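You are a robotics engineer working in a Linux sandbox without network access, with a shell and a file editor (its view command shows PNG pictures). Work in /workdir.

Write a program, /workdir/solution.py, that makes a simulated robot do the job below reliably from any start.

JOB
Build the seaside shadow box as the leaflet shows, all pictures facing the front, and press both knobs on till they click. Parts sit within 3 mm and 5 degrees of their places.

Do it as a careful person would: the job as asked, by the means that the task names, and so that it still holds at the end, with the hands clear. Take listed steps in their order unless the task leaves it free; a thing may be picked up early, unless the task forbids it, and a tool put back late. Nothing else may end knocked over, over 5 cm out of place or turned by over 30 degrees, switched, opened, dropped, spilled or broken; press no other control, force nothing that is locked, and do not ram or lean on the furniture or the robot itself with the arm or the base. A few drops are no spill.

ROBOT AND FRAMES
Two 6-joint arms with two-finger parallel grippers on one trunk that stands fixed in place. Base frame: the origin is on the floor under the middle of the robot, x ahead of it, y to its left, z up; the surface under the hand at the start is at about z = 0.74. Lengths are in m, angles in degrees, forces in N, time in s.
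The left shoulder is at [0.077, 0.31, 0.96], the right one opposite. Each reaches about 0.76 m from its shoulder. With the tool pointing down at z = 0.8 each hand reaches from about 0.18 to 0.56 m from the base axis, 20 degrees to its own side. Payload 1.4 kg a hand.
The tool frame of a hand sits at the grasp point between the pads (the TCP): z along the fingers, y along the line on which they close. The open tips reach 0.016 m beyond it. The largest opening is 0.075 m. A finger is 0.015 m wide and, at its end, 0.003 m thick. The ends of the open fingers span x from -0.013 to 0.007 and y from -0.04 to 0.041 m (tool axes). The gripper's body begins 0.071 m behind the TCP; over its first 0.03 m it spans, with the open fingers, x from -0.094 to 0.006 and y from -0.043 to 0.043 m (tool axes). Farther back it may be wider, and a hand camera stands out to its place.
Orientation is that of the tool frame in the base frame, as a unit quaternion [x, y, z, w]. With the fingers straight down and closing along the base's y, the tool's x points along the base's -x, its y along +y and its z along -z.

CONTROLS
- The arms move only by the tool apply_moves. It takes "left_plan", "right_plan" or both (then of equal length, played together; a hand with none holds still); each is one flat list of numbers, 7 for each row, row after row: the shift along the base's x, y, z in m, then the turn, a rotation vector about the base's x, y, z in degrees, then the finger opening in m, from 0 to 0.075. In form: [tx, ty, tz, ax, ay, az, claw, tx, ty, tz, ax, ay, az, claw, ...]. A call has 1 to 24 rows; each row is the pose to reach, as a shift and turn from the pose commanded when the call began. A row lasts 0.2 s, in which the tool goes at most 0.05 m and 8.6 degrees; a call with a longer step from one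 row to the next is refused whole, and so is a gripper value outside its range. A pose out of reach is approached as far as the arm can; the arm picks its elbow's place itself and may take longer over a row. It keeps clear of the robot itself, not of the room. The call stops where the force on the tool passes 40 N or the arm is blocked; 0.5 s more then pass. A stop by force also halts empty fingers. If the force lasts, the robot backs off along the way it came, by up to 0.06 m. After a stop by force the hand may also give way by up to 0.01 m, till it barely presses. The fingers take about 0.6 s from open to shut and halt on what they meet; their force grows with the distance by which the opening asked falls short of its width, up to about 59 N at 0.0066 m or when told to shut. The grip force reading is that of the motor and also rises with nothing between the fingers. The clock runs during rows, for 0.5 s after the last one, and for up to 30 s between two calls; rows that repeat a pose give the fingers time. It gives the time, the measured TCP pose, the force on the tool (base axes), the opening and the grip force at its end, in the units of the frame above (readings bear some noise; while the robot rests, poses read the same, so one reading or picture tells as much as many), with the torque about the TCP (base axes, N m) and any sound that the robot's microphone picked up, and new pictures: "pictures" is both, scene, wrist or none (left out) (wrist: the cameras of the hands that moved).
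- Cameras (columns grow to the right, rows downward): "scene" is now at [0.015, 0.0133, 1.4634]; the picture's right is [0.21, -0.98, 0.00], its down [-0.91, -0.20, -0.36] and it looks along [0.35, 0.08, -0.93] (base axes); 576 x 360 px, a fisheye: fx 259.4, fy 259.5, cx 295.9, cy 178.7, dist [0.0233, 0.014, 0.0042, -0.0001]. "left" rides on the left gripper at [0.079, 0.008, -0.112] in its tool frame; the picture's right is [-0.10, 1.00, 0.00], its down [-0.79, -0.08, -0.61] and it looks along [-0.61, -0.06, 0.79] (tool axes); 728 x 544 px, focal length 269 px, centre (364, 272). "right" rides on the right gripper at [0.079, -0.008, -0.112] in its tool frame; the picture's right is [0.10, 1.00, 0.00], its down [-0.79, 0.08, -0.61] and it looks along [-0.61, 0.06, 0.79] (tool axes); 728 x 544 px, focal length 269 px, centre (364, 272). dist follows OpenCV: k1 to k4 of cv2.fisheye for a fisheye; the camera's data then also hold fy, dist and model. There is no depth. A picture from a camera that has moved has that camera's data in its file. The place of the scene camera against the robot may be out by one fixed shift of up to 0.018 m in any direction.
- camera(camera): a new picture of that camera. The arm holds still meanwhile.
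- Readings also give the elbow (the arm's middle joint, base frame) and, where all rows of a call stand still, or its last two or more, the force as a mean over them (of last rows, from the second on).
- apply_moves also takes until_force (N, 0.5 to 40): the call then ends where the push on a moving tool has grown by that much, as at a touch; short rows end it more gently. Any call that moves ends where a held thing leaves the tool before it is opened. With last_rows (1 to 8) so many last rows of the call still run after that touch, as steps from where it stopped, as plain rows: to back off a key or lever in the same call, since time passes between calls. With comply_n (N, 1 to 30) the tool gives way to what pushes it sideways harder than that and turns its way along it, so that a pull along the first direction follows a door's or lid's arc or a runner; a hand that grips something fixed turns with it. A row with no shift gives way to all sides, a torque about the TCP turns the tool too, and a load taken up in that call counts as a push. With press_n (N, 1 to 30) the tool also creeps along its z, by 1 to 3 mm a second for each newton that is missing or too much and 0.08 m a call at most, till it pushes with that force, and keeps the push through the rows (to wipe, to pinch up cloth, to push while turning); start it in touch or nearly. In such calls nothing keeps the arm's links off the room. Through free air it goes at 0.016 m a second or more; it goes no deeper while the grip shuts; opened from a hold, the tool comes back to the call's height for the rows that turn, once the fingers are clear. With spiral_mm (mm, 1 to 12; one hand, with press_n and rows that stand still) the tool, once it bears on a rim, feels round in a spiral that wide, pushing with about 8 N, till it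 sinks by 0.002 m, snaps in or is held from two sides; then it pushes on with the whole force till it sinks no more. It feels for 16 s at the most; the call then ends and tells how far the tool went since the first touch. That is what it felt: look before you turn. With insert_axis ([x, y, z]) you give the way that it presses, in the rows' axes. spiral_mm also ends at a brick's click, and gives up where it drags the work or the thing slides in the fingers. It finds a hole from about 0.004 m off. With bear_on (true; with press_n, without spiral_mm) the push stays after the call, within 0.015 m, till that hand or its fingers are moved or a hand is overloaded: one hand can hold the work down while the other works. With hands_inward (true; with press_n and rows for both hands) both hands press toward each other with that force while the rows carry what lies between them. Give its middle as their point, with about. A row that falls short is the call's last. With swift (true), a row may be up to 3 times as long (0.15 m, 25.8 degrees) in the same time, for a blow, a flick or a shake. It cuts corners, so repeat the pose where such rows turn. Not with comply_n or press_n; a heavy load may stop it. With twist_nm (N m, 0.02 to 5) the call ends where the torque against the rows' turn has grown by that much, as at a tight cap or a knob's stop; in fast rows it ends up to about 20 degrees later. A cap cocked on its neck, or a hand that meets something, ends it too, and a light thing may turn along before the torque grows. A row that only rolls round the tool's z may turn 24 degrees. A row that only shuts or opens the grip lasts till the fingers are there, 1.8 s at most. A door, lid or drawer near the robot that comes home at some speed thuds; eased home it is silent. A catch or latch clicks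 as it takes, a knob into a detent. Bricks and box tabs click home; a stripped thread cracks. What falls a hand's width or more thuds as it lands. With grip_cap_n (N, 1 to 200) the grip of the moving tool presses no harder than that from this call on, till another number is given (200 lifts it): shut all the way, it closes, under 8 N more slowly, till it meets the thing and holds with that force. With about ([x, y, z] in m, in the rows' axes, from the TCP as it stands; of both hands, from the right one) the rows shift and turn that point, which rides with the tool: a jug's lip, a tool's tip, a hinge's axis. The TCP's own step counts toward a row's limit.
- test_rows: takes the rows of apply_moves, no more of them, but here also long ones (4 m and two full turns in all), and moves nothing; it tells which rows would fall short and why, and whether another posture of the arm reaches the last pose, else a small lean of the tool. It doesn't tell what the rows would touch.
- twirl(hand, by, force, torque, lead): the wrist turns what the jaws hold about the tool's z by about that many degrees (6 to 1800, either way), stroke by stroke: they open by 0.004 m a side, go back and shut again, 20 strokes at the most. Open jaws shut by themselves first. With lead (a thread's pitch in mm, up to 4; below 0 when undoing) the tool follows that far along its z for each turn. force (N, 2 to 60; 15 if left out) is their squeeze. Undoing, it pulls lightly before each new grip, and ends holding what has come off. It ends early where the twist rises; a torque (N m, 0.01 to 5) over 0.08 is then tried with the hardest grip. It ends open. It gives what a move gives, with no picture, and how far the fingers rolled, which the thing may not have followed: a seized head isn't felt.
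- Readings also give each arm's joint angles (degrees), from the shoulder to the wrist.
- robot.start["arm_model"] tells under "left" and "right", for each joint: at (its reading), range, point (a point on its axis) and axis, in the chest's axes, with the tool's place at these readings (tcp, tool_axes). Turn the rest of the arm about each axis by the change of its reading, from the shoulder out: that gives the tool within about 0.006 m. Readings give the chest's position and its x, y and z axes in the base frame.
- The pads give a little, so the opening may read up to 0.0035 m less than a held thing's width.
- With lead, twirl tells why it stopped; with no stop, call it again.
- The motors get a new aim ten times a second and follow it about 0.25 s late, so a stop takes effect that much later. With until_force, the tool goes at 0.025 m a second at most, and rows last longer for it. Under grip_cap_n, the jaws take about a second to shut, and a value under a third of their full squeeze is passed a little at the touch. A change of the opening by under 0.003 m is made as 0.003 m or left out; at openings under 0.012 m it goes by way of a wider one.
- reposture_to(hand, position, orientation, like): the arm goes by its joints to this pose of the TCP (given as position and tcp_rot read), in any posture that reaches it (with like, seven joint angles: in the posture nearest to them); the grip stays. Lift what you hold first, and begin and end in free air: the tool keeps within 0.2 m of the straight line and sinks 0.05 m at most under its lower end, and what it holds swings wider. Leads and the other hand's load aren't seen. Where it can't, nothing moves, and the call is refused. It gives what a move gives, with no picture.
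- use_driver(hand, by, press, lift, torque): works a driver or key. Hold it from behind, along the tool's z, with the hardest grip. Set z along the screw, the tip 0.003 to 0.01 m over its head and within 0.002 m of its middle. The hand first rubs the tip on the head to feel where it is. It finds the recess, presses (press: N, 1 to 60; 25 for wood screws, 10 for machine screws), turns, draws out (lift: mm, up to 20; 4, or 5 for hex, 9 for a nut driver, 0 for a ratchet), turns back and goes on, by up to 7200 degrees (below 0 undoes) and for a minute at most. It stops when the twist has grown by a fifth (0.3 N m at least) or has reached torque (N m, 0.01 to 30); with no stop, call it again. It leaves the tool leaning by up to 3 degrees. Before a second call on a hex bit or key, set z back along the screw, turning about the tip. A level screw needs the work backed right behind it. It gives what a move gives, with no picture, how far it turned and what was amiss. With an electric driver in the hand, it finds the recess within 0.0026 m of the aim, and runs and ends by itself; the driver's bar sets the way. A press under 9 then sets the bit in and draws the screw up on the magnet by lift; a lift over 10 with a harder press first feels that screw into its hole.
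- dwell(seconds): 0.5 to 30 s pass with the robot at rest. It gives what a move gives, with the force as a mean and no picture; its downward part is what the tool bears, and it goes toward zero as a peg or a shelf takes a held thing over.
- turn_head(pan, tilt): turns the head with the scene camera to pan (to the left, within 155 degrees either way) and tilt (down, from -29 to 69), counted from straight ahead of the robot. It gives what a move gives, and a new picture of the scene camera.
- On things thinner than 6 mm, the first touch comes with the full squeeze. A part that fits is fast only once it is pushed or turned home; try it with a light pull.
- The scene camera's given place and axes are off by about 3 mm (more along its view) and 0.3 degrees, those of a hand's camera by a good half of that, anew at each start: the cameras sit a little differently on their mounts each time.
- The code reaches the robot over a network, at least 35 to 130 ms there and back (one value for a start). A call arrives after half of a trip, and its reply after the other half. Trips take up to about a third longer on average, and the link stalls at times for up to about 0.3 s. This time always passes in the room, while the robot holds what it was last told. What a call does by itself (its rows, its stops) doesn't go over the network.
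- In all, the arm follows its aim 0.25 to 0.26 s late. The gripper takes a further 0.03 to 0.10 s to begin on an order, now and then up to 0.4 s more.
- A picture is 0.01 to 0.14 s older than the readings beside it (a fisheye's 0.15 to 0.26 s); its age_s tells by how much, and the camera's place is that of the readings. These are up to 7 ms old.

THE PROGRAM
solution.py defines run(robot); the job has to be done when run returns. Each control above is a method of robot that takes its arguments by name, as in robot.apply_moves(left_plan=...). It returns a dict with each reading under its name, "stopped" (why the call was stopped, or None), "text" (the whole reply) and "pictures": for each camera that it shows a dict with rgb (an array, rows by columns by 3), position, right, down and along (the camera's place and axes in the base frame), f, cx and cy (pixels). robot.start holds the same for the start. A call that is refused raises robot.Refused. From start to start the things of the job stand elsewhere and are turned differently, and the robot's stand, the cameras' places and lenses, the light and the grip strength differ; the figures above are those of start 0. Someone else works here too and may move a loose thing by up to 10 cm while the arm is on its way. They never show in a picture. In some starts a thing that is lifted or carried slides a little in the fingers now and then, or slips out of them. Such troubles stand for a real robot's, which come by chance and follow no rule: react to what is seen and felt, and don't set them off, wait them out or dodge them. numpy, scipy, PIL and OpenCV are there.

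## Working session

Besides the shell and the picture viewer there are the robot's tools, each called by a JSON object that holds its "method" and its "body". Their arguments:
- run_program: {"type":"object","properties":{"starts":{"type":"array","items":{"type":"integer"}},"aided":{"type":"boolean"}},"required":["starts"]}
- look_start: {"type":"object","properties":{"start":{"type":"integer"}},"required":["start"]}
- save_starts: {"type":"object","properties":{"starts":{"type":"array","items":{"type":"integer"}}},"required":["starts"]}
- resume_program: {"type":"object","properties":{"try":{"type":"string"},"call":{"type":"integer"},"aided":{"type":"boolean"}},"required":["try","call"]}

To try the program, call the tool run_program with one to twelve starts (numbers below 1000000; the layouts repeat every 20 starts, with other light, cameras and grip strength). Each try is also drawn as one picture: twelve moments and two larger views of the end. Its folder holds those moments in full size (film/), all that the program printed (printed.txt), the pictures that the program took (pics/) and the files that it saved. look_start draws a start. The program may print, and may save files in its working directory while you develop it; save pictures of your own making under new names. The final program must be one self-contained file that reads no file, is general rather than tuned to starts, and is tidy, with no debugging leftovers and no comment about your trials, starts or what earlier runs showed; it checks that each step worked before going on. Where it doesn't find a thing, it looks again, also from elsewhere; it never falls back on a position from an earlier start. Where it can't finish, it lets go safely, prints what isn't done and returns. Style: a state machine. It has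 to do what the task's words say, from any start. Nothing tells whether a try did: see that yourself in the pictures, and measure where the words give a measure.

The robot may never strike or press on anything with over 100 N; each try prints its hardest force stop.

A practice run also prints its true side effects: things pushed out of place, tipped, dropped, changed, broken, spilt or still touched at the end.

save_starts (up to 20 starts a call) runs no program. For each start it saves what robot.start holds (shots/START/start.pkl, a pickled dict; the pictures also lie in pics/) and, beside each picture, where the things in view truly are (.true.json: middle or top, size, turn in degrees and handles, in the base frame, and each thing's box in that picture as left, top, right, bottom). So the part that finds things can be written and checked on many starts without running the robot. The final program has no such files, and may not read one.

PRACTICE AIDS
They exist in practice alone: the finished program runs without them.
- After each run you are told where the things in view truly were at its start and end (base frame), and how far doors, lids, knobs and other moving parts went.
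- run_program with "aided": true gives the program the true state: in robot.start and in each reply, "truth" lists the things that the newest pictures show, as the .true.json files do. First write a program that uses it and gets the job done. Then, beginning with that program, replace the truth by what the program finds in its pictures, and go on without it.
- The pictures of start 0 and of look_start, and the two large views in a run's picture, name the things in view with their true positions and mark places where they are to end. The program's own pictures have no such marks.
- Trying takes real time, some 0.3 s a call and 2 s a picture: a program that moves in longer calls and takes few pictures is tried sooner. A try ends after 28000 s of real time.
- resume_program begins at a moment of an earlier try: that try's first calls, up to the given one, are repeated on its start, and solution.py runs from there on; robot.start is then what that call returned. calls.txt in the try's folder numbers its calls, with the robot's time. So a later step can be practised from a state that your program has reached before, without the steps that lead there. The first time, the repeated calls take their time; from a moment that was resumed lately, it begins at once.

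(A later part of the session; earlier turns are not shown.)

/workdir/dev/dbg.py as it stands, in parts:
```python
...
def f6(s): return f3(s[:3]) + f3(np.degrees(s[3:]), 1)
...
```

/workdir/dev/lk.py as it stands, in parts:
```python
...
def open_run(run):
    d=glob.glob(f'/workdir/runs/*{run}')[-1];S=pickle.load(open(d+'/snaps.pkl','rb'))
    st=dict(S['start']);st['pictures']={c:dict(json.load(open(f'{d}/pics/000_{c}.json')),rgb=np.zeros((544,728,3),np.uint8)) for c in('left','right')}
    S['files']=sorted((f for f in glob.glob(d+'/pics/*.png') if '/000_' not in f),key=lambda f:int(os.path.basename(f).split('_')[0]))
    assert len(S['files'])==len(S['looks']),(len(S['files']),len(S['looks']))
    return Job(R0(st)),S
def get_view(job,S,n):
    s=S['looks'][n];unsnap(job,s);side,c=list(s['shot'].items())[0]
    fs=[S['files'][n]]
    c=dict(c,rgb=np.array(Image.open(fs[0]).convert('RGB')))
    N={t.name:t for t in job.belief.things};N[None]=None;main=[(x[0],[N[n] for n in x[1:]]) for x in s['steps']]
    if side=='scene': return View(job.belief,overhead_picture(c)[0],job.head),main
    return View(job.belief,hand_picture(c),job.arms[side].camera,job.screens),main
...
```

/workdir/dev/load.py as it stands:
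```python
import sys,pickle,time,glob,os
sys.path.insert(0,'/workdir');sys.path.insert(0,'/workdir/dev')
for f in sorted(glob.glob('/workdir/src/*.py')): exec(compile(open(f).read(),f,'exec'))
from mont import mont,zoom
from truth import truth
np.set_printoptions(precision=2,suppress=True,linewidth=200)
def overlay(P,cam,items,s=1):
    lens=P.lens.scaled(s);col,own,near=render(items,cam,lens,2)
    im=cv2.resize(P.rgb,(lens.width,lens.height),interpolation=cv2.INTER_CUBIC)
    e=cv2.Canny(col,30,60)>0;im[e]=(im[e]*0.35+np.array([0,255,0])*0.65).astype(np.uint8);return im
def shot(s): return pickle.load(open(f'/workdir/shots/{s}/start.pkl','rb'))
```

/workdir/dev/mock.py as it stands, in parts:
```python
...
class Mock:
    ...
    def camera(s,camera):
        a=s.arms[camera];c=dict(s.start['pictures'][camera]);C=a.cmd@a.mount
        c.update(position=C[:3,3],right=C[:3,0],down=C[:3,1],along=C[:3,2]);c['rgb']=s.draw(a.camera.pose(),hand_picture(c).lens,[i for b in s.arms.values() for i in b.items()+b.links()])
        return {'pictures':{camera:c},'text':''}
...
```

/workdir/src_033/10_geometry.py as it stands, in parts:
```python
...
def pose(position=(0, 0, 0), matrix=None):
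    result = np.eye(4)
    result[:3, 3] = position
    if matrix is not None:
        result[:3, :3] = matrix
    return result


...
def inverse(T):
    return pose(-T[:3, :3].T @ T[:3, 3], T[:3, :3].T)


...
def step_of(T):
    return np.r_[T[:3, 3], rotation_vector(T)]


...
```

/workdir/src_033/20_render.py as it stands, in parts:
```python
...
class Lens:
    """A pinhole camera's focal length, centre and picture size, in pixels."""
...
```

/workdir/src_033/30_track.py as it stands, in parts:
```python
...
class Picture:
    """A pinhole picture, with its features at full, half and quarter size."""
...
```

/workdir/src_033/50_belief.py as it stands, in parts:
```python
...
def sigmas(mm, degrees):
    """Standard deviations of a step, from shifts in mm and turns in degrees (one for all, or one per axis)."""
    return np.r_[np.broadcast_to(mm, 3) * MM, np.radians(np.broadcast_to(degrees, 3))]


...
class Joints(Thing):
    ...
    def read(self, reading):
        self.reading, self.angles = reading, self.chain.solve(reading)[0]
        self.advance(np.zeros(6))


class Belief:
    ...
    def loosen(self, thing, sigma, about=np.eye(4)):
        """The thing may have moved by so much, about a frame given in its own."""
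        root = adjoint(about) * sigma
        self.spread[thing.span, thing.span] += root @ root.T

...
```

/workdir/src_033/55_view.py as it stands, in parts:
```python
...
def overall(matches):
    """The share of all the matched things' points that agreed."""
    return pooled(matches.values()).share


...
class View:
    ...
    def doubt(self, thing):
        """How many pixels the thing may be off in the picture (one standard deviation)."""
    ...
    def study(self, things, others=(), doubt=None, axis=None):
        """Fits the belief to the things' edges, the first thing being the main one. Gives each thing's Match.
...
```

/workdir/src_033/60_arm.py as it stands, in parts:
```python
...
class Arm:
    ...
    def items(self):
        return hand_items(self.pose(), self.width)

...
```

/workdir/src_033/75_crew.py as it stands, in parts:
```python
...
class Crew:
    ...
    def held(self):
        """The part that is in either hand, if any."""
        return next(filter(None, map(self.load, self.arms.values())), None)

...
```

View /workdir/v/a.png

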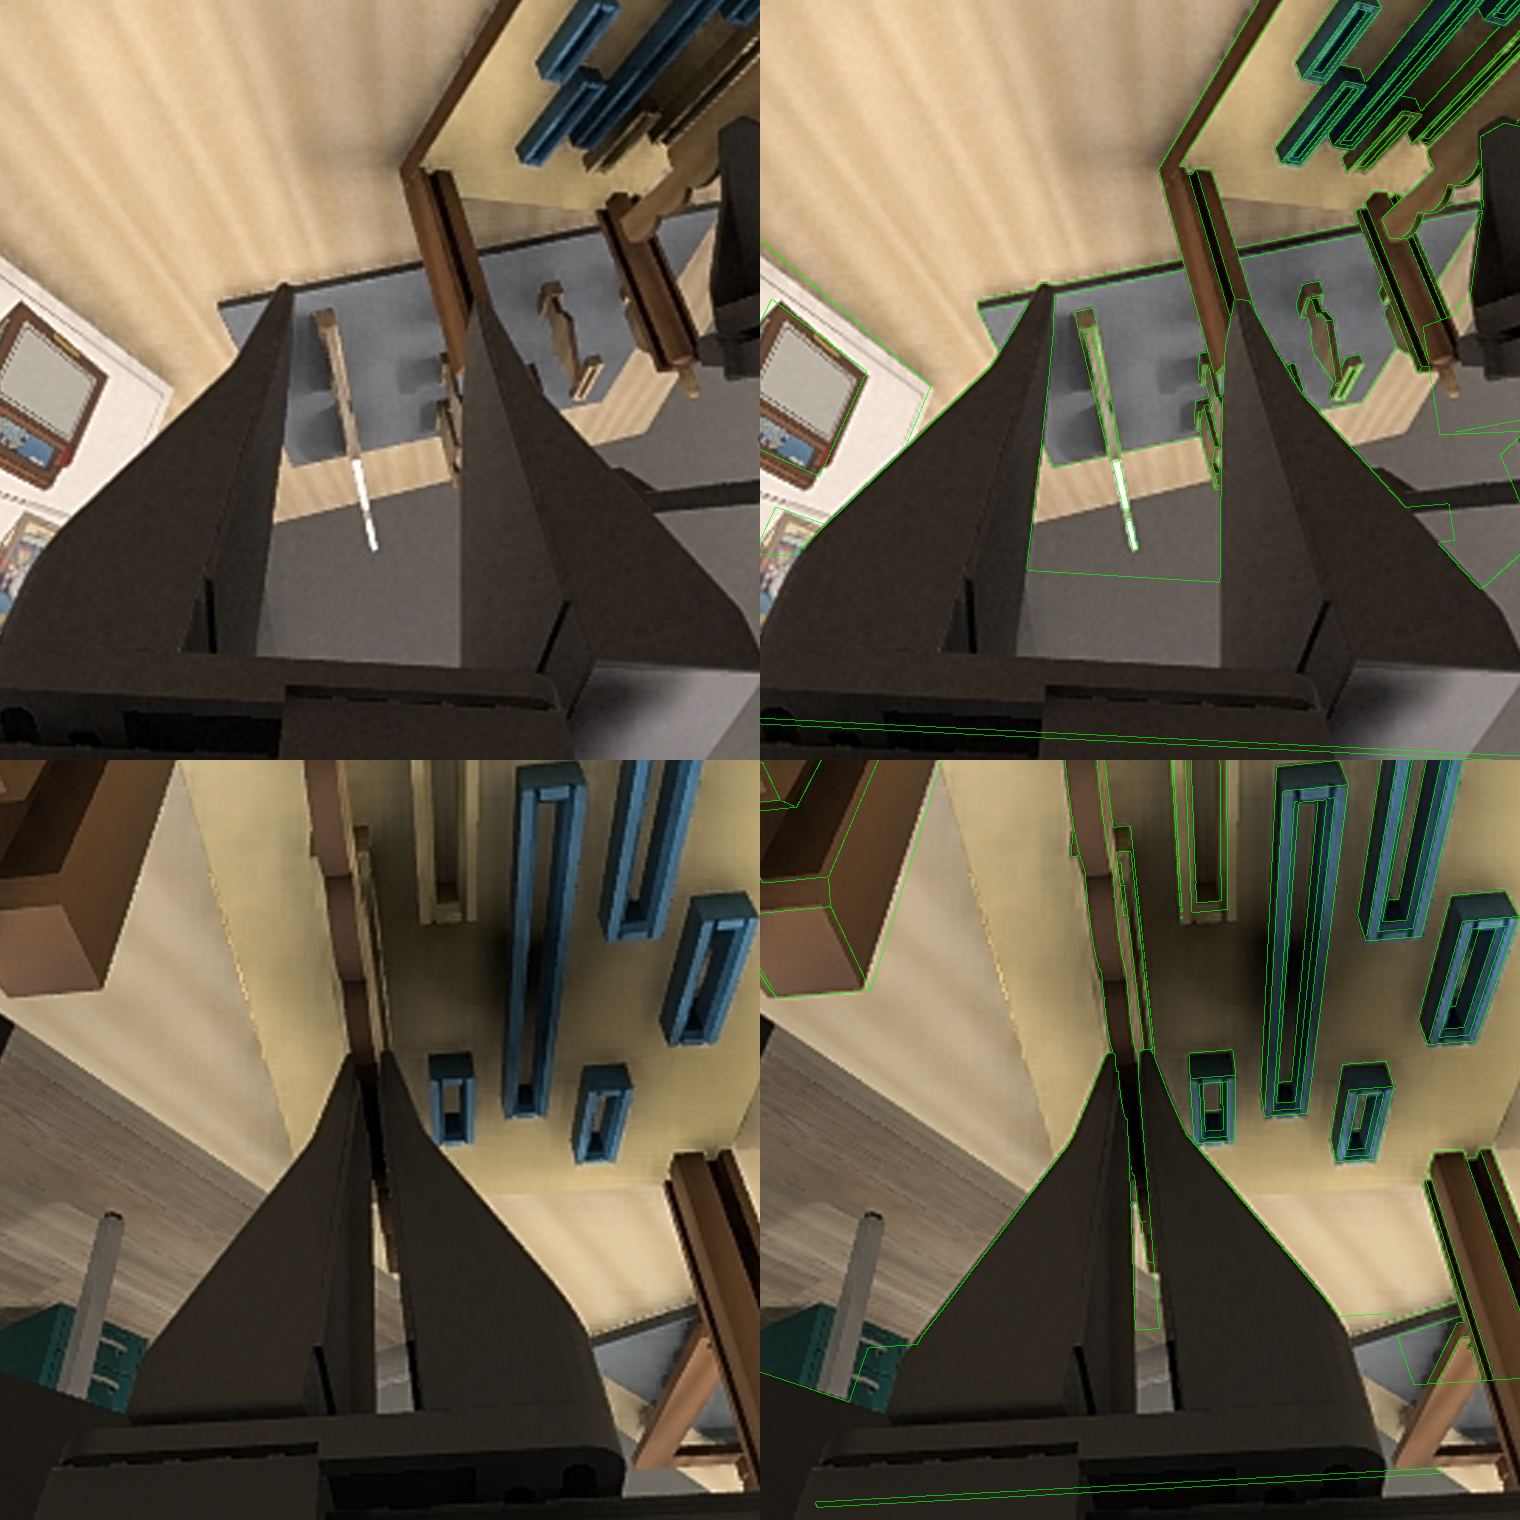

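```bash
cd /workdir && cat src/55_view.py src/30_track.py
```

```text
# ---------------------------------------------------------------------------
# Seeing: fitting the belief to one picture, and searching it for a thing
# ---------------------------------------------------------------------------
class Match:
    """How well a thing's edges lay on a picture: the number of points, and the share that agreed."""

    def __init__(self, agreement=()):
        self.agreement, self.count = agreement, len(agreement)
        self.share = float(np.mean(agreement)) if self.count else 0.0
        self.seen = self.count >= 10 and self.share >= 0.4
        self.clear = self.seen and self.share >= 0.55
        self.missing = self.count >= 20 and not self.seen


def pooled(matches):
    return Match(np.concatenate([match.agreement for match in matches]))


def overall(matches):
    """The share of all the matched things' points that agreed."""
    return pooled(matches.values()).share


def witnessed(matches, thing):
    """A thing's Match. If it lies in deep shadow, the things that ride on it may tell better that it is there."""
    together = pooled([match for other, match in matches.items() if other.rides_on(thing)])
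    return together if together.share > matches[thing].share and matches[thing].share > 0.15 else matches[thing]


class View:
    """One picture, the camera that took it, and a function that lists the items that may hide parts of it."""

    def __init__(self, belief, picture, camera, screens=list):
        self.belief, self.picture, self.camera, self.screens, self.fields = belief, picture, camera, screens, {}

    def corners(self, thing):
        """Some of the thing's corners that lie in the picture, in the camera's frame."""
        lens, corners = self.picture.lens, thing.mesh.packed().corners
        points = apply(inverse(self.camera.pose()) @ thing.pose(), corners[::1 + len(corners) // 60])
        pixels = lens.project(points)
        return points[(points[:, 2] > 0.03) & (pixels >= 0).all(1) & (pixels < (lens.width, lens.height)).all(1)]

    def doubt(self, thing):
        """How many pixels the thing may be off in the picture (one standard deviation)."""
        points, moves = self.corners(thing), self.belief.slopes_from(self.camera, thing)
        if not len(points):
            return 0.0
        spread = moves @ self.belief.spread @ moves.T
        rows = [pixel_slopes(points, axis, self.picture.lens.f) for axis in np.eye(2)]
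        return np.sqrt(max(((slopes @ spread) * slopes).sum(1).mean() for slopes in rows))

    def field(self, shrink):
        """The directions of the picture's edges, and the nearness of what may screen them."""
        if shrink not in self.fields:
            lens, real = self.picture.level(shrink)
            screening = cv2.dilate(render(self.screens(), self.camera.pose(), lens, 1)[2], disc_kernel(2))
            self.fields[shrink] = np.dstack([direction_field(real), screening])
        return self.fields[shrink]

    def slide(self, things, move, reach, shrink):
        """Draws the things, after a move, and slides the drawing over the picture by up to reach pixels.

        Gives the best score, the shift in pixels, and the middle of the things' edges in the
        camera's frame; or None if they are not in view.
        """
        lens, camera = self.picture.level(shrink)[0], self.camera.pose()
        items = [(thing.mesh, move @ thing.pose()) for thing in things]
        window = window_round(items, camera, lens, 3)
        if window is None:
            return None
        crop = lens.cropped(*window)
        colour, owner, nearness = render(items, camera, crop)
        own = (owner >= 0).astype(np.uint8)
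        template = direction_field(features(colour)) * cv2.dilate(own, disc_kernel(1))[..., None]
        weight = (template ** 2).sum(2)
        v, u = np.nonzero((weight > 0.3) & (own > 0))
        if len(u) < 8:
            return None
        r, (x0, y0, x1, y1) = int(np.ceil(reach / shrink)), window
        area = np.pad(self.field(shrink), ((r, r), (r, r), (0, 0)))[y0:y1 + 2 * r, x0:x1 + 2 * r]
        area *= area[..., 6:] < BEHIND * nearness[v, u].mean()
        scores = sum(cv2.matchTemplate(area[..., k:k + 3].copy(), template[..., k:k + 3].copy(), cv2.TM_CCORR)
                     for k in (0, 3))
        _, best, _, place = cv2.minMaxLoc(scores / weight.sum())
        middle = crop.rays([[u.mean(), v.mean()]])[0] / nearness[v, u].mean()
        return best, (np.array(place) - r) * float(shrink), middle

    def span(self, thing, place):
        """The thing's size in the picture, in pixels, if it were at a pose."""
        return thing.mesh.size() * self.picture.lens.f / gap(place, self.camera.pose())[0]

    def rough_step(self, things, axis):
        """A first step that lays the things roughly on the picture, by a turn about an axis and a shift."""
        lens, camera, place = self.picture.lens, self.camera.pose(), things[0].pose()
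        moves = self.belief.slopes_from(self.camera, things[0])
        turning = axis @ camera[:3, :3] @ moves[3:]
        count = int(np.degrees(np.sqrt(turning @ self.belief.spread @ turning)))
        reach, shrink = min(3 * self.doubt(things[0]), 90), 2 if self.span(things[0], place) > 180 else 1
        best, step = -np.inf, np.zeros(len(turning))
        for angle in np.radians(2.5) * np.arange(-count, count + 1):
            spin = pose(place[:3, 3], rotation(axis * angle)) @ shift(*-place[:3, 3])
            found = self.slide(things, spin, reach, shrink)
            if found and found[0] > best:
                best, pixels, middle = found
                before = apply(inverse(spin @ camera) @ camera, middle)
                rows = np.vstack([pixel_slopes(before, np.eye(2), lens.f) @ moves, turning])
                surprise = np.r_[(lens.project(middle) - lens.project(before))[0] + pixels, angle]
                step = self.belief.gain(rows, (0.7, 0.7, np.radians(0.7))) @ surprise
        return step

    def study(self, things, others=(), doubt=None, axis=None):
        """Fits the belief to the things' edges, the first thing being the main one. Gives each thing's Match.

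        doubt is how many pixels that thing may be off, and axis the one about which it may be turned the most.
        """
        belief, matches = self.belief, {thing: Match() for thing in things}
        things = [thing for thing in things if len(self.corners(thing))]
        if not things:
            return matches
        before, prior = belief.state(), np.linalg.inv(belief.spread)
        step, information = np.zeros(len(prior)), 0
        if doubt is None:
            doubt = self.doubt(things[0])
            if doubt > 3.5:
                step = self.rough_step(things, self.camera.pose()[:3, 2] if axis is None else axis)
        levels = [(2, 4), (1, 3), (1, 2)]
        if self.span(things[0], things[0].pose()) < 120:
            levels = [(1, 4), (1, 3), (1, 2)]
        elif doubt > 2.5:
            levels = [(4, 4), (2, 4), (2, 3), (1, 3), (1, 2)]
        for shrink, reach in levels:
            belief.restore(before)
            belief.advance(step)
            camera = self.camera.pose()
            edges = Edges(self.picture, camera, [thing.item() for thing in things],
                          [thing.item() for thing in others], self.screens(), shrink, reach)
            if not edges.count:
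                continue
            maps = np.array([belief.slopes_from(self.camera, thing) for thing in things])
            blurs = [self.blur(thing) for thing in things]
            result = edges.solve(maps, blurs, prior, step, [True] * len(things))
            if (shrink, reach) == levels[-1]:
                matches.update({thing: Match(result[2][edges.item == k]) for k, thing in enumerate(things)})
                result = edges.solve(maps, blurs, prior, step, [matches[thing].seen for thing in things])
                information = result[1]
            step = result[0]
        belief.restore(before)
        if any(match.seen for match in matches.values()):
            belief.advance(step)
            belief.spread = np.linalg.inv(prior + information)
        return matches

    def blur(self, thing):
        """The spread of a thing's pose that one picture leaves, for faults of the lens and of the model.

        The size of a small thing's outline tells little of its distance.
        """
        place = inverse(self.camera.pose()) @ thing.pose()
        root = adjoint(place) * sigmas(0.1 + 0.25 * np.linalg.norm(place[:3, 3]) / self.picture.lens.f / MM, 0.08)
        away = np.r_[place[:3, 3] * (6 * MM / thing.mesh.size()) ** 2, 0, 0, 0]
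        return root @ root.T + np.outer(away, away)

    def on_level(self, pixels, z):
        """Where the rays through the pixels meet a height."""
        camera = self.camera.pose()
        rays = self.picture.lens.rays(pixels) @ camera[:3, :3].T
        return camera[:3, 3] + rays * ((z - camera[2, 3]) / np.minimum(rays[:, 2], -0.05))[:, None]

    def slid(self, things, guess, distance, shrink):
        """The best match of the things when the first is slid over its level from a guess: score and pose."""
        camera, lens = self.camera.pose(), self.picture.lens
        reach = min(distance * lens.f / gap(guess, camera)[0], 120)
        found = self.slide(things, guess @ inverse(things[0].pose()), reach, shrink)
        if not found:
            return -1.0, guess
        middle = apply(camera, found[2])
        return found[0], shift(*self.on_level(lens.project(found[2]) + found[1], middle[2])[0] - middle) @ guess

    def search(self, things, guesses, distance, sigma, others=(), keep=4):
        """Seeks the first thing, with those riding on it, within a distance of the guessed poses.

        If it is found the belief takes it in. Gives its Match.
        """
        belief, thing = self.belief, things[0]
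        span = self.span(thing, guesses[0]) if guesses else 0
        shrink = 4 if span > 200 else 2 if span > 50 else 1
        ranked = sorted((self.slid(things, guess, distance, shrink) for guess in guesses), key=lambda pair: -pair[0])
        ranked = sorted((self.slid(things, guess, 0.02, max(shrink // 2, 1)) for _, guess in ranked[:3 * keep]),
                        key=lambda pair: -pair[0])
        before, tried = belief.state(), []
        best = 0, Match(), before
        for _, guess in ranked:
            if len(tried) < keep and not any(within(guess, other, 0.01, 8) for other in tried):
                tried.append(guess)
                belief.restore(before)
                belief.put(thing, None, guess, sigma)
                matches = self.study(things, others, doubt=3 if shrink > 2 else 0)
                if witnessed(matches, thing).seen and overall(matches) > best[0]:
                    best = overall(matches), witnessed(matches, thing), belief.state()
        belief.restore(best[2])
        return best[1]

    def red_spots(self, z, diameter):
        """The places, on a level, of red patches of about that size."""
        rgb = cv2.GaussianBlur(self.picture.rgb, (0, 0), 0.7).astype(np.float32)
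        red = (rgb[..., 0] > 1.75 * rgb[..., 1] + 8) & (rgb[..., 0] > 1.6 * rgb[..., 2] + 8)
        count, _, stats, middles = cv2.connectedComponentsWithStats(red.astype(np.uint8))
        if count < 2:
            return []
        places, camera = self.on_level(middles[1:], z), self.camera.pose()
        across = diameter * self.picture.lens.f / ((places - camera[:3, 3]) @ camera[:3, 2])
        fill = stats[1:, cv2.CC_STAT_AREA] / across ** 2
        return list(places[(fill > 0.2) & (fill < 2.6)])


# ---------------------------------------------------------------------------
# Comparing a rendered view with a real picture
# ---------------------------------------------------------------------------
BEHIND = 0.85  # what has less than this share of a thing's nearness lies well behind it
CHANNELS = np.array([[0.33, 0.45, 0.22], [1.5, -1.5, 0.0], [-0.6, -0.6, 1.2]], np.float32)


def features(rgb, blur=0.7):
    """Log brightness and two log colour ratios: steps in them hardly depend on the light."""
    return cv2.transform(np.log(cv2.GaussianBlur(rgb.astype(np.float32), (0, 0), blur) + 14), CHANNELS)


def gradients(image):
    return (cv2.Sobel(image, cv2.CV_32F, 1, 0, scale=0.125), cv2.Sobel(image, cv2.CV_32F, 0, 1, scale=0.125))


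def sample(image, x, y):
    return cv2.remap(image, x.astype(np.float32), y.astype(np.float32), cv2.INTER_LINEAR,
                     borderMode=cv2.BORDER_REPLICATE)


class Picture:
    """A pinhole picture, with its features at full, half and quarter size."""

    def __init__(self, rgb, lens):
        self.rgb, self.lens, self.levels = rgb, lens, {}

    def level(self, shrink):
        if shrink not in self.levels:
            lens = self.lens.scaled(1 / shrink)
            whole = self.rgb[:lens.height * shrink, :lens.width * shrink]
            small = cv2.resize(whole, (lens.width, lens.height), interpolation=cv2.INTER_AREA)
            self.levels[shrink] = lens, features(small)
        return self.levels[shrink]


def camera_pose(shot):
    axes = np.array([shot["right"], shot["down"], shot["along"]]).T
    return pose(shot["position"], Rotation.from_matrix(axes).as_matrix())


def hand_picture(shot):
    height, width = shot["rgb"].shape[:2]
    return Picture(shot["rgb"], Lens(shot["f"], shot["cx"] - 0.5, shot["cy"] - 0.5, width, height))


def overhead_picture(shot):
    """The fisheye's picture as a pinhole camera in its place would take it, looking straight down; and that pose."""
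    lens = Lens(320, 340, 400, 680, 380)
    overhead = pose(shot["position"], np.array([[0, -1, 0], [-1, 0, 0], [0, 0, -1.0]]))
    pixels = np.mgrid[:lens.height, :lens.width][::-1].reshape(2, -1).T
    rays = lens.rays(pixels) @ (inverse(camera_pose(shot)) @ overhead)[:3, :3].T
    radius = np.hypot(rays[:, 0], rays[:, 1]) + 1e-9
    angle = np.arctan2(radius, rays[:, 2])
    scale = angle * np.polyval([*shot["dist"][::-1], 1], angle ** 2) / radius
    x, y = (shot[centre] - 0.5 + shot[focal] * rays[:, k] * scale
            for k, (centre, focal) in enumerate((("cx", "f"), ("cy", "fy"))))
    maps = (values.reshape(lens.height, lens.width).astype(np.float32) for values in (x, y))
    return Picture(cv2.remap(shot["rgb"], *maps, cv2.INTER_CUBIC, borderMode=cv2.BORDER_REPLICATE), lens), overhead


def window_round(items, camera, lens, margin):
    """The part of the picture in which the items lie, or None."""
    points = np.vstack([apply(inverse(camera) @ T, mesh.packed().corners) for mesh, T in items])
    if points[:, 2].max() < 0.02:
        return None
    pixels = lens.project(points)
    x0, y0 = np.maximum(pixels.min(0) - margin, 0).astype(int)
    x1, y1 = np.minimum(pixels.max(0) + margin, (lens.width, lens.height)).astype(int)
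    return (x0, y0, x1, y1) if min(x1 - x0, y1 - y0) > 8 else None


class Edges:
    """Points on the edges of a rendered view, and how well the picture matches them when shifted.

    targets are the items whose edges count, others only stand in front or behind, and
    no point is used that a screen (a part of the robot) may hide.
    """
    STEP = 0.5

    def __init__(self, picture, camera, targets, others=(), screens=(), shrink=1, reach=4, most=500):
        lens, real = picture.level(shrink)
        self.count = 0
        window = window_round(targets, camera, lens, 8)
        if window is None:
            return
        crop = lens.cropped(*window)
        colour, owner, nearness = render([*targets, *others, *screens], camera, crop, 2 if shrink < 4 else 3)
        drawn = features(colour)
        gx, gy = gradients(drawn)
        xx, xy, yy = (np.einsum("ijk,ijk->ij", a, b) for a, b in ((gx, gx), (gx, gy), (gy, gy)))
        strength = np.sqrt(xx + yy)
        usable = strength > 0.045
        screening = cv2.dilate(nearness * (owner >= len(targets) + len(others)), disc_kernel(max(2, 4 // shrink)))
        usable &= screening < BEHIND * cv2.dilate(nearness * (owner < len(targets)), np.ones((3, 3)))
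        usable[:4] = usable[-4:] = usable[:, :4] = usable[:, -4:] = False
        v, u = np.nonzero(usable)
        if not len(u):
            return
        angle = 0.5 * np.arctan2(2 * xy[v, u], xx[v, u] - yy[v, u])
        normal = np.c_[np.cos(angle), np.sin(angle)]
        across = np.rint(normal).astype(int)
        ridge = ((strength[v, u] >= strength[v + across[:, 1], u + across[:, 0]])
                 & (strength[v, u] > strength[v - across[:, 1], u - across[:, 0]]))
        u, v, normal = u[ridge], v[ridge], normal[ridge]
        around = np.array([(0, 0), (1, 0), (-1, 0), (0, 1), (0, -1), (1, 1), (1, -1), (-1, 1), (-1, -1)])
        us, vs = u[:, None] + around[:, 0], v[:, None] + around[:, 1]
        pick = np.arange(len(u)), nearness[vs, us].argmax(1)
        item, near = owner[vs, us][pick], nearness[vs, us][pick]
        chosen = []
        for number in range(len(targets)):
            own = np.flatnonzero(item == number)
            chosen.append(own[np.random.default_rng(0).permutation(len(own))[:most]])
        chosen = np.concatenate(chosen)
        self.count = len(chosen)
        if not self.count:
            return
        self.item, self.normal = item[chosen], normal[chosen]
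        local = np.c_[u, v][chosen].astype(float)
        self.pixel = local + window[:2]
        self.point = crop.rays(local) / near[chosen, None]
        self.focal = lens.f
        self.shifts = np.arange(-reach, reach + 0.01, self.STEP)
        self._match(drawn, local, real, reach)

    def _slopes(self, image, pixels, half):
        """The change of the features across each edge, smoothed along it."""
        steps = np.arange(-half - self.STEP, half + self.STEP + 0.01, self.STEP)
        nx, ny = self.normal[:, :1], self.normal[:, 1:]
        values = sum(sample(image, pixels[:, :1] + nx * steps - ny * side, pixels[:, 1:] + ny * steps + nx * side)
                     for side in (-1.2, 0, 1.2)) / 3
        return (values[:, 2:] - values[:, :-2]) / (2 * self.STEP)

    def _match(self, drawn, local, real, reach, half=3.0):
        """Scores each shift. Where the colours agree the brightness may step the wrong way, as it does in shadows."""
        taper = np.exp(-0.5 * (np.arange(-half, half + 0.01, self.STEP) / 2.0) ** 2).astype(np.float32)
        wanted, seen = self._slopes(drawn, local, half), self._slopes(real, self.pixel, half + reach)
        windows = np.lib.stride_tricks.sliding_window_view(seen, len(taper), 1)
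        products = np.einsum("nsct,ntc->cns", windows, wanted * taper[:, None])
        light, colour = products[0], products[1] + products[2]
        product = colour + np.maximum(light, np.minimum(-0.7 * light, 2 * colour))
        energy = np.lib.stride_tricks.sliding_window_view((seen ** 2).sum(2), len(taper), 1) @ taper
        self.contrast = np.sqrt((wanted ** 2).sum(2) @ taper)
        floor = (0.22 * self.contrast[:, None]) ** 2 + 0.035 ** 2
        self.score = product / (self.contrast[:, None] * np.sqrt(energy + floor))

    def peaks(self, expected, spread):
        """For each point, the best match near the expected shift: its shift and its score."""
        rows = np.arange(self.count)
        inner = self.score[:, 1:-1]
        summit = (inner >= self.score[:, :-2]) & (inner > self.score[:, 2:])
        merit = np.where(summit, inner - 0.15 * ((self.shifts[1:-1] - expected[:, None]) / spread) ** 2, -1e9)
        best = merit.argmax(1) + 1
        before, at, after = (self.score[rows, best + k] for k in (-1, 0, 1))
        fraction = np.clip(0.5 * (after - before) / np.maximum(2 * at - before - after, 1e-6), -1, 1)
        return self.shifts[best] + fraction * self.STEP, np.where(summit.any(1), at, 0)

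    def solve(self, maps, blurs, prior, start, trusted):
        """The step that best lays the edges on the picture, given a prior (information, mean 0).

        For each target, maps holds its step in the camera's frame for a unit of each unknown,
        blurs the spread of that step which no picture removes, and trusted whether to use it.
        start is the step that the rendering already contains. Gives the whole step, the
        information that the picture adds, and each point's agreement from 0 to 1.
        """
        slopes = pixel_slopes(self.point, self.normal, self.focal)
        members = [np.flatnonzero(self.item == number) for number in range(len(maps))]
        step, expected = np.zeros(len(start)), np.zeros(self.count)
        spread = max(self.shifts[-1] * 0.6, 1.0)
        for _ in range(9):
            found, score = self.peaks(expected, spread)
            agreement = np.clip((score - 0.3) / 0.4, 0, 1) / (1 + ((found - expected) / (0.8 * spread)) ** 2) ** 2
            weighted = slopes * (0.8 * agreement * np.minimum(self.contrast / 0.3, 1))[:, None]
            information, pull = np.zeros(prior.shape), -prior @ start
            for own, moves, blur, used in zip(members, maps, blurs, trusted):
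                if used and len(own):
                    sharp = weighted[own].T @ slopes[own]
                    softened = moves.T @ np.linalg.inv(np.eye(6) + sharp @ blur)
                    information += softened @ sharp @ moves
                    pull += softened @ (weighted[own].T @ found[own])
            step = np.linalg.solve(information + prior, pull)
            expected = (slopes * (maps @ step)[self.item]).sum(1)
            spread = max(spread * 0.7, 0.9)
        return start + step, information, np.clip((score - 0.3) / 0.3, 0, 1) * (np.abs(found - expected) < 1.2)


def pixel_slopes(points, directions, focal):
    """How far points move along directions in the picture, in pixels, for a step in the camera's frame."""
    x, y, z = np.atleast_2d(points).T
    nx, ny = np.asarray(directions, float).T
    by_shift = focal * np.c_[nx / z, ny / z, -(nx * x + ny * y) / z ** 2]
    return np.c_[by_shift, np.cross(points, by_shift)]


def disc_kernel(radius):
    return cv2.getStructuringElement(cv2.MORPH_ELLIPSE, (2 * radius + 1, 2 * radius + 1))


def direction_field(image):
    """Gradients scaled to about unit length wherever there is an edge."""
    field = np.dstack(gradients(image))
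    return field / np.sqrt((field ** 2).sum(2, keepdims=True) + 0.06 ** 2)
```

```bash
cd /workdir && cat > /tmp/e1.py <<'EOF'
import sys
sys.argv=['x']
__name__='m'
exec(open('/workdir/dev/lk.py').read())
job,S=open_run('033_start57')
for n in (11,14,16):
    for mode in ('plain','again','doubt3','rough','loose','loose_rough'):
        v,main=get_view(job,S,n);box=job.kit.box
        r0=inverse(v.camera.pose())@box.pose()
        things=job.kit.things();unused=(job.kit.leaflet,job.kit.pane,job.held());aside=[t for t in things if t in unused];order=[box]+[t for t in things if t not in (box,*aside)]
        d=v.doubt(box)
        if mode.startswith('loose'): job.belief.loosen(v.camera.parent, sigmas(5,1.5))
        m=v.study(order,aside,doubt={'doubt3':3,'rough':4,'loose':3}.get(mode))
        if mode=='again':
            job.belief.loosen(v.camera.parent, sigmas(2,0.5));m=v.study(order,aside,doubt=0)
        r1=inverse(v.camera.pose())@box.pose()
        print(n,mode,'d%.1f'%d,'%.2f %.2f'%(m[box].share,overall(m)),f6(step_of(inverse(r0)@r1)),[(t.name,x.count,round(x.share,2)) for t,x in m.items() if x.count and t is not box])
EOF
python3 /tmp/e1.py
```

```text
11 plain d4.0 0.87 0.94 (1.7 2.5 1.6)(0.1 -0.4 0.0) [('cutout board', 49, 1.0), ('panel board', 500, 0.96), ('sky', 500, 0.95), ('top frame', 500, 0.95), ('front knob', 56, 1.0), ('back knob', 33, 0.94)]
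11 again d4.0 0.88 0.94 (1.7 2.5 1.7)(0.1 -0.4 0.0) [('cutout board', 49, 1.0), ('panel board', 500, 0.97), ('sky', 500, 0.96), ('top frame', 500, 0.94), ('front knob', 56, 1.0), ('back knob', 33, 0.94)]
11 doubt3 d4.0 0.85 0.93 (1.7 2.5 1.7)(0.1 -0.4 0.0) [('cutout board', 49, 1.0), ('panel board', 500, 0.97), ('sky', 500, 0.95), ('top frame', 500, 0.95), ('front knob', 56, 1.0), ('back knob', 33, 0.94)]
11 rough d4.0 0.85 0.93 (1.7 2.5 1.7)(0.1 -0.4 0.0) [('cutout board', 49, 1.0), ('panel board', 500, 0.97), ('sky', 500, 0.95), ('top frame', 500, 0.95), ('front knob', 56, 1.0), ('back knob', 33, 0.94)]
11 loose d4.0 0.88 0.94 (1.7 2.5 1.8)(0.1 -0.4 0.0) [('cutout board', 49, 1.0), ('panel board', 500, 0.98), ('sky', 500, 0.96), ('top frame', 500, 0.95), ('front knob', 56, 1.0), ('back knob', 34, 0.94)]
11 loose_rough d4.0 0.90 0.95 (1.7 2.5 1.8)(0.1 -0.4 0.0) [('cutout board', 49, 1.0), ('panel board', 500, 0.97), ('sky', 500, 0.95), ('top frame', 500, 0.95), ('front knob', 56, 1.0), ('back knob', 34, 0.94)]
14 plain d3.2 0.58 0.83 (-0.5 0.1 1.8)(0.1 -0.1 0.0) [('cutout board', 339, 1.0), ('panel board', 500, 0.89), ('sky', 45, 0.93), ('top frame', 456, 0.92), ('front knob', 64, 1.0), ('back knob', 49, 0.68)]
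14 again d3.2 0.67 0.82 (-0.7 0.0 2.5)(-0.0 -0.1 0.0) [('cutout board', 340, 1.0), ('panel board', 500, 0.76), ('sky', 43, 0.93), ('top frame', 457, 0.9), ('front knob', 65, 1.0), ('back knob', 48, 0.63)]
14 doubt3 d3.2 0.58 0.83 (-0.5 0.1 1.8)(0.1 -0.1 0.0) [('cutout board', 339, 1.0), ('panel board', 500, 0.89), ('sky', 45, 0.93), ('top frame', 456, 0.92), ('front knob', 64, 1.0), ('back knob', 49, 0.68)]
14 rough d3.2 0.58 0.83 (-0.5 0.1 1.8)(0.1 -0.1 0.0) [('cutout board', 339, 1.0), ('panel board', 500, 0.89), ('sky', 45, 0.93), ('top frame', 456, 0.92), ('front knob', 64, 1.0), ('back knob', 49, 0.68)]
14 loose d3.2 0.70 0.82 (-0.7 0.0 2.5)(-0.0 -0.1 -0.0) [('cutout board', 340, 1.0), ('panel board', 500, 0.75), ('sky', 44, 0.93), ('top frame', 459, 0.89), ('front knob', 63, 1.0), ('back knob', 50, 0.65)]
14 loose_rough d3.2 0.68 0.82 (-0.7 -0.0 2.5)(-0.1 -0.1 -0.0) [('cutout board', 341, 1.0), ('panel board', 500, 0.76), ('sky', 44, 0.93), ('top frame', 460, 0.9), ('front knob', 63, 1.0), ('back knob', 50, 0.65)]
16 plain d1.6 0.56 0.73 (-0.4 0.1 0.6)(0.0 -0.0 0.0) [('cutout board', 306, 0.43), ('panel board', 500, 0.86), ('sky', 77, 0.99), ('top frame', 465, 0.92), ('front knob', 59, 1.0), ('back knob', 42, 0.57)]
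16 again d1.6 0.68 0.84 (-0.7 0.0 1.2)(-0.1 -0.1 -0.0) [('cutout board', 304, 1.0), ('panel board', 500, 0.8), ('sky', 77, 1.0), ('top frame', 460, 0.92), ('front knob', 58, 1.0), ('back knob', 42, 0.55)]
16 doubt3 d1.6 0.53 0.72 (-0.4 0.1 0.6)(0.1 -0.0 0.0) [('cutout board', 306, 0.44), ('panel board', 500, 0.85), ('sky', 79, 1.0), ('top frame', 463, 0.92), ('front knob', 60, 1.0), ('back knob', 44, 0.55)]
16 rough d1.6 0.53 0.72 (-0.4 0.1 0.6)(0.1 -0.0 0.0) [('cutout board', 306, 0.44), ('panel board', 500, 0.85), ('sky', 79, 1.0), ('top frame', 463, 0.92), ('front knob', 60, 1.0), ('back knob', 44, 0.55)]
16 loose d1.6 0.67 0.83 (-0.8 0.0 1.2)(-0.1 -0.1 -0.0) [('cutout board', 305, 1.0), ('panel board', 500, 0.8), ('sky', 78, 1.0), ('top frame', 460, 0.92), ('front knob', 58, 1.0), ('back knob', 42, 0.55)]
16 loose_rough d1.6 0.67 0.83 (-0.8 0.0 1.2)(-0.1 -0.1 -0.0) [('cutout board', 305, 1.0), ('panel board', 500, 0.8), ('sky', 78, 1.0), ('top frame', 460, 0.92), ('front knob', 58, 1.0), ('back knob', 42, 0.55)]
```

```bash
cd /workdir && grep -n "class Lens" -A32 src/20_render.py; cat > /tmp/e1.py <<'EOF'
import sys
run=sys.argv[1];ns=list(map(int,sys.argv[2].split(',')))
__name__='m'
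exec(open('/workdir/dev/lk.py').read())
job,S=open_run(run)
for n in ns:
  for alone in (0,1):
    out=[]
    for k in (0.98,0.99,1,1.01,1.02):
        v,main=get_view(job,S,n);box=job.kit.box
        L=v.picture.lens;v.picture=Picture(v.picture.rgb,Lens(L.f*k,L.cx,L.cy,L.width,L.height))
        r0=inverse(v.camera.pose())@box.pose()
        things=job.kit.things();unused=(job.kit.leaflet,job.kit.pane,job.held());aside=[t for t in things if t in unused];order=[box]+[t for t in things if t not in (box,*aside)]
        if alone: order,aside=[box],[t for t in things if t is not box]
        job.belief.loosen(v.camera.parent, sigmas(5,1.5))
        m=v.study(order,aside,doubt=3)
        job.belief.loosen(v.camera.parent, sigmas(2,.5))
        m=v.study(order,aside,doubt=0)
        r1=inverse(v.camera.pose())@box.pose()
        out.append('%.2f/%.2f'%(m[box].share,overall(m))+(f6(step_of(inverse(r0)@r1)) if k==1 else ''))
    print(n,list(S['looks'][n]['shot'])[0],alone,*out)
EOF
python3 /tmp/e1.py 033_start57 5,11,13,14,16,20
```

```text
84:class Lens:
85-    """A pinhole camera's focal length, centre and picture size, in pixels."""
86-
87-    def __init__(self, f, cx, cy, width, height):
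88-        self.f, self.cx, self.cy, self.width, self.height = f, cx, cy, width, height
89-
90-    def project(self, points):
91-        points = np.atleast_2d(points)
92-        return points[:, :2] / np.maximum(points[:, 2:], 1e-3) * self.f + (self.cx, self.cy)
93-
94-    def rays(self, pixels):
95-        pixels = np.atleast_2d(pixels)
96-        return np.c_[(pixels - (self.cx, self.cy)) / self.f, np.ones(len(pixels))]
97-
98-    def scaled(self, factor):
99-        return Lens(self.f * factor, (self.cx + 0.5) * factor - 0.5, (self.cy + 0.5) * factor - 0.5,
100-                    int(self.width * factor), int(self.height * factor))
101-
102-    def cropped(self, x0, y0, x1, y1):
103-        return Lens(self.f, self.cx - x0, self.cy - y0, x1 - x0, y1 - y0)
104-
105-
106-def clip_near(corners, near=0.012):
107-    kept = []
108-    for a, b in zip(corners, np.roll(corners, -1, 0)):
109-        if a[2] >= near:
110-            kept.append(a)
111-        if (a[2] >= near) != (b[2] >= near):
112-            kept.append(a + (b - a) * (near - a[2]) / (b[2] - a[2]))
113-    return np.array(kept)
114-
115-
116-def render(items, camera, lens, fine=2):Traceback (most recent call last):
  File "/tmp/e1.py", line 5, in <module>
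    job,S=open_run(run)
          ~~~~~~~~^^^^^
  File "<string>", line 10, in open_run
IndexError: list index out of range
```

```bash
cd /workdir && sed -i 's/^run=sys.argv\[1\]/RUN=sys.argv[1]/; s/open_run(run)/open_run(RUN)/' /tmp/e1.py && python3 /tmp/e1.py 033_start57 5,11,13,14,16,20
```

```text
5 left 0 0.95/0.98 0.94/0.97 0.93/0.97(4.1 0.1 2.5)(0.1 -0.8 -0.0) 0.92/0.96 0.87/0.95
5 left 1 0.96/0.96 0.95/0.95 0.95/0.95(4.4 -0.2 4.2)(0.1 -0.7 -0.0) 0.96/0.96 0.93/0.93
11 left 0 0.75/0.90 0.81/0.92 0.88/0.94(1.7 2.5 1.8)(0.1 -0.4 0.0) 0.77/0.91 0.72/0.84
11 left 1 0.83/0.83 0.86/0.86 0.90/0.90(1.9 2.5 2.4)(0.2 -0.5 -0.0) 0.87/0.87 0.85/0.85
13 right 0 0.95/0.93 0.94/0.93 0.93/0.93(0.0 -0.0 0.1)(0.0 -0.0 0.0) 0.89/0.91 0.71/0.84
13 right 1 0.95/0.95 0.96/0.96 0.94/0.94(0.2 0.1 0.8)(-0.1 0.2 0.0) 0.95/0.95 0.94/0.94
14 left 0 0.54/0.77 0.67/0.82 0.73/0.83(-0.7 -0.1 2.5)(-0.0 -0.1 -0.0) 0.56/0.79 0.55/0.77
14 left 1 0.77/0.77 0.81/0.81 0.85/0.85(-0.7 -0.2 3.0)(0.0 -0.3 -0.0) 0.83/0.83 0.76/0.76
16 left 0 0.56/0.78 0.68/0.83 0.70/0.84(-0.8 0.0 1.2)(-0.1 -0.1 -0.0) 0.53/0.80 0.52/0.75
16 left 1 0.76/0.76 0.81/0.81 0.83/0.83(-0.8 -0.2 1.7)(-0.0 -0.2 -0.0) 0.82/0.82 0.78/0.78
20 left 0 0.57/0.77 0.70/0.84 0.70/0.83(0.6 -0.3 0.4)(-0.2 -0.1 -0.2) 0.57/0.80 0.50/0.72
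20 left 1 0.80/0.80 0.84/0.84 0.82/0.82(0.5 -0.5 0.9)(-0.0 -0.2 -0.2) 0.80/0.80 0.74/0.74
```

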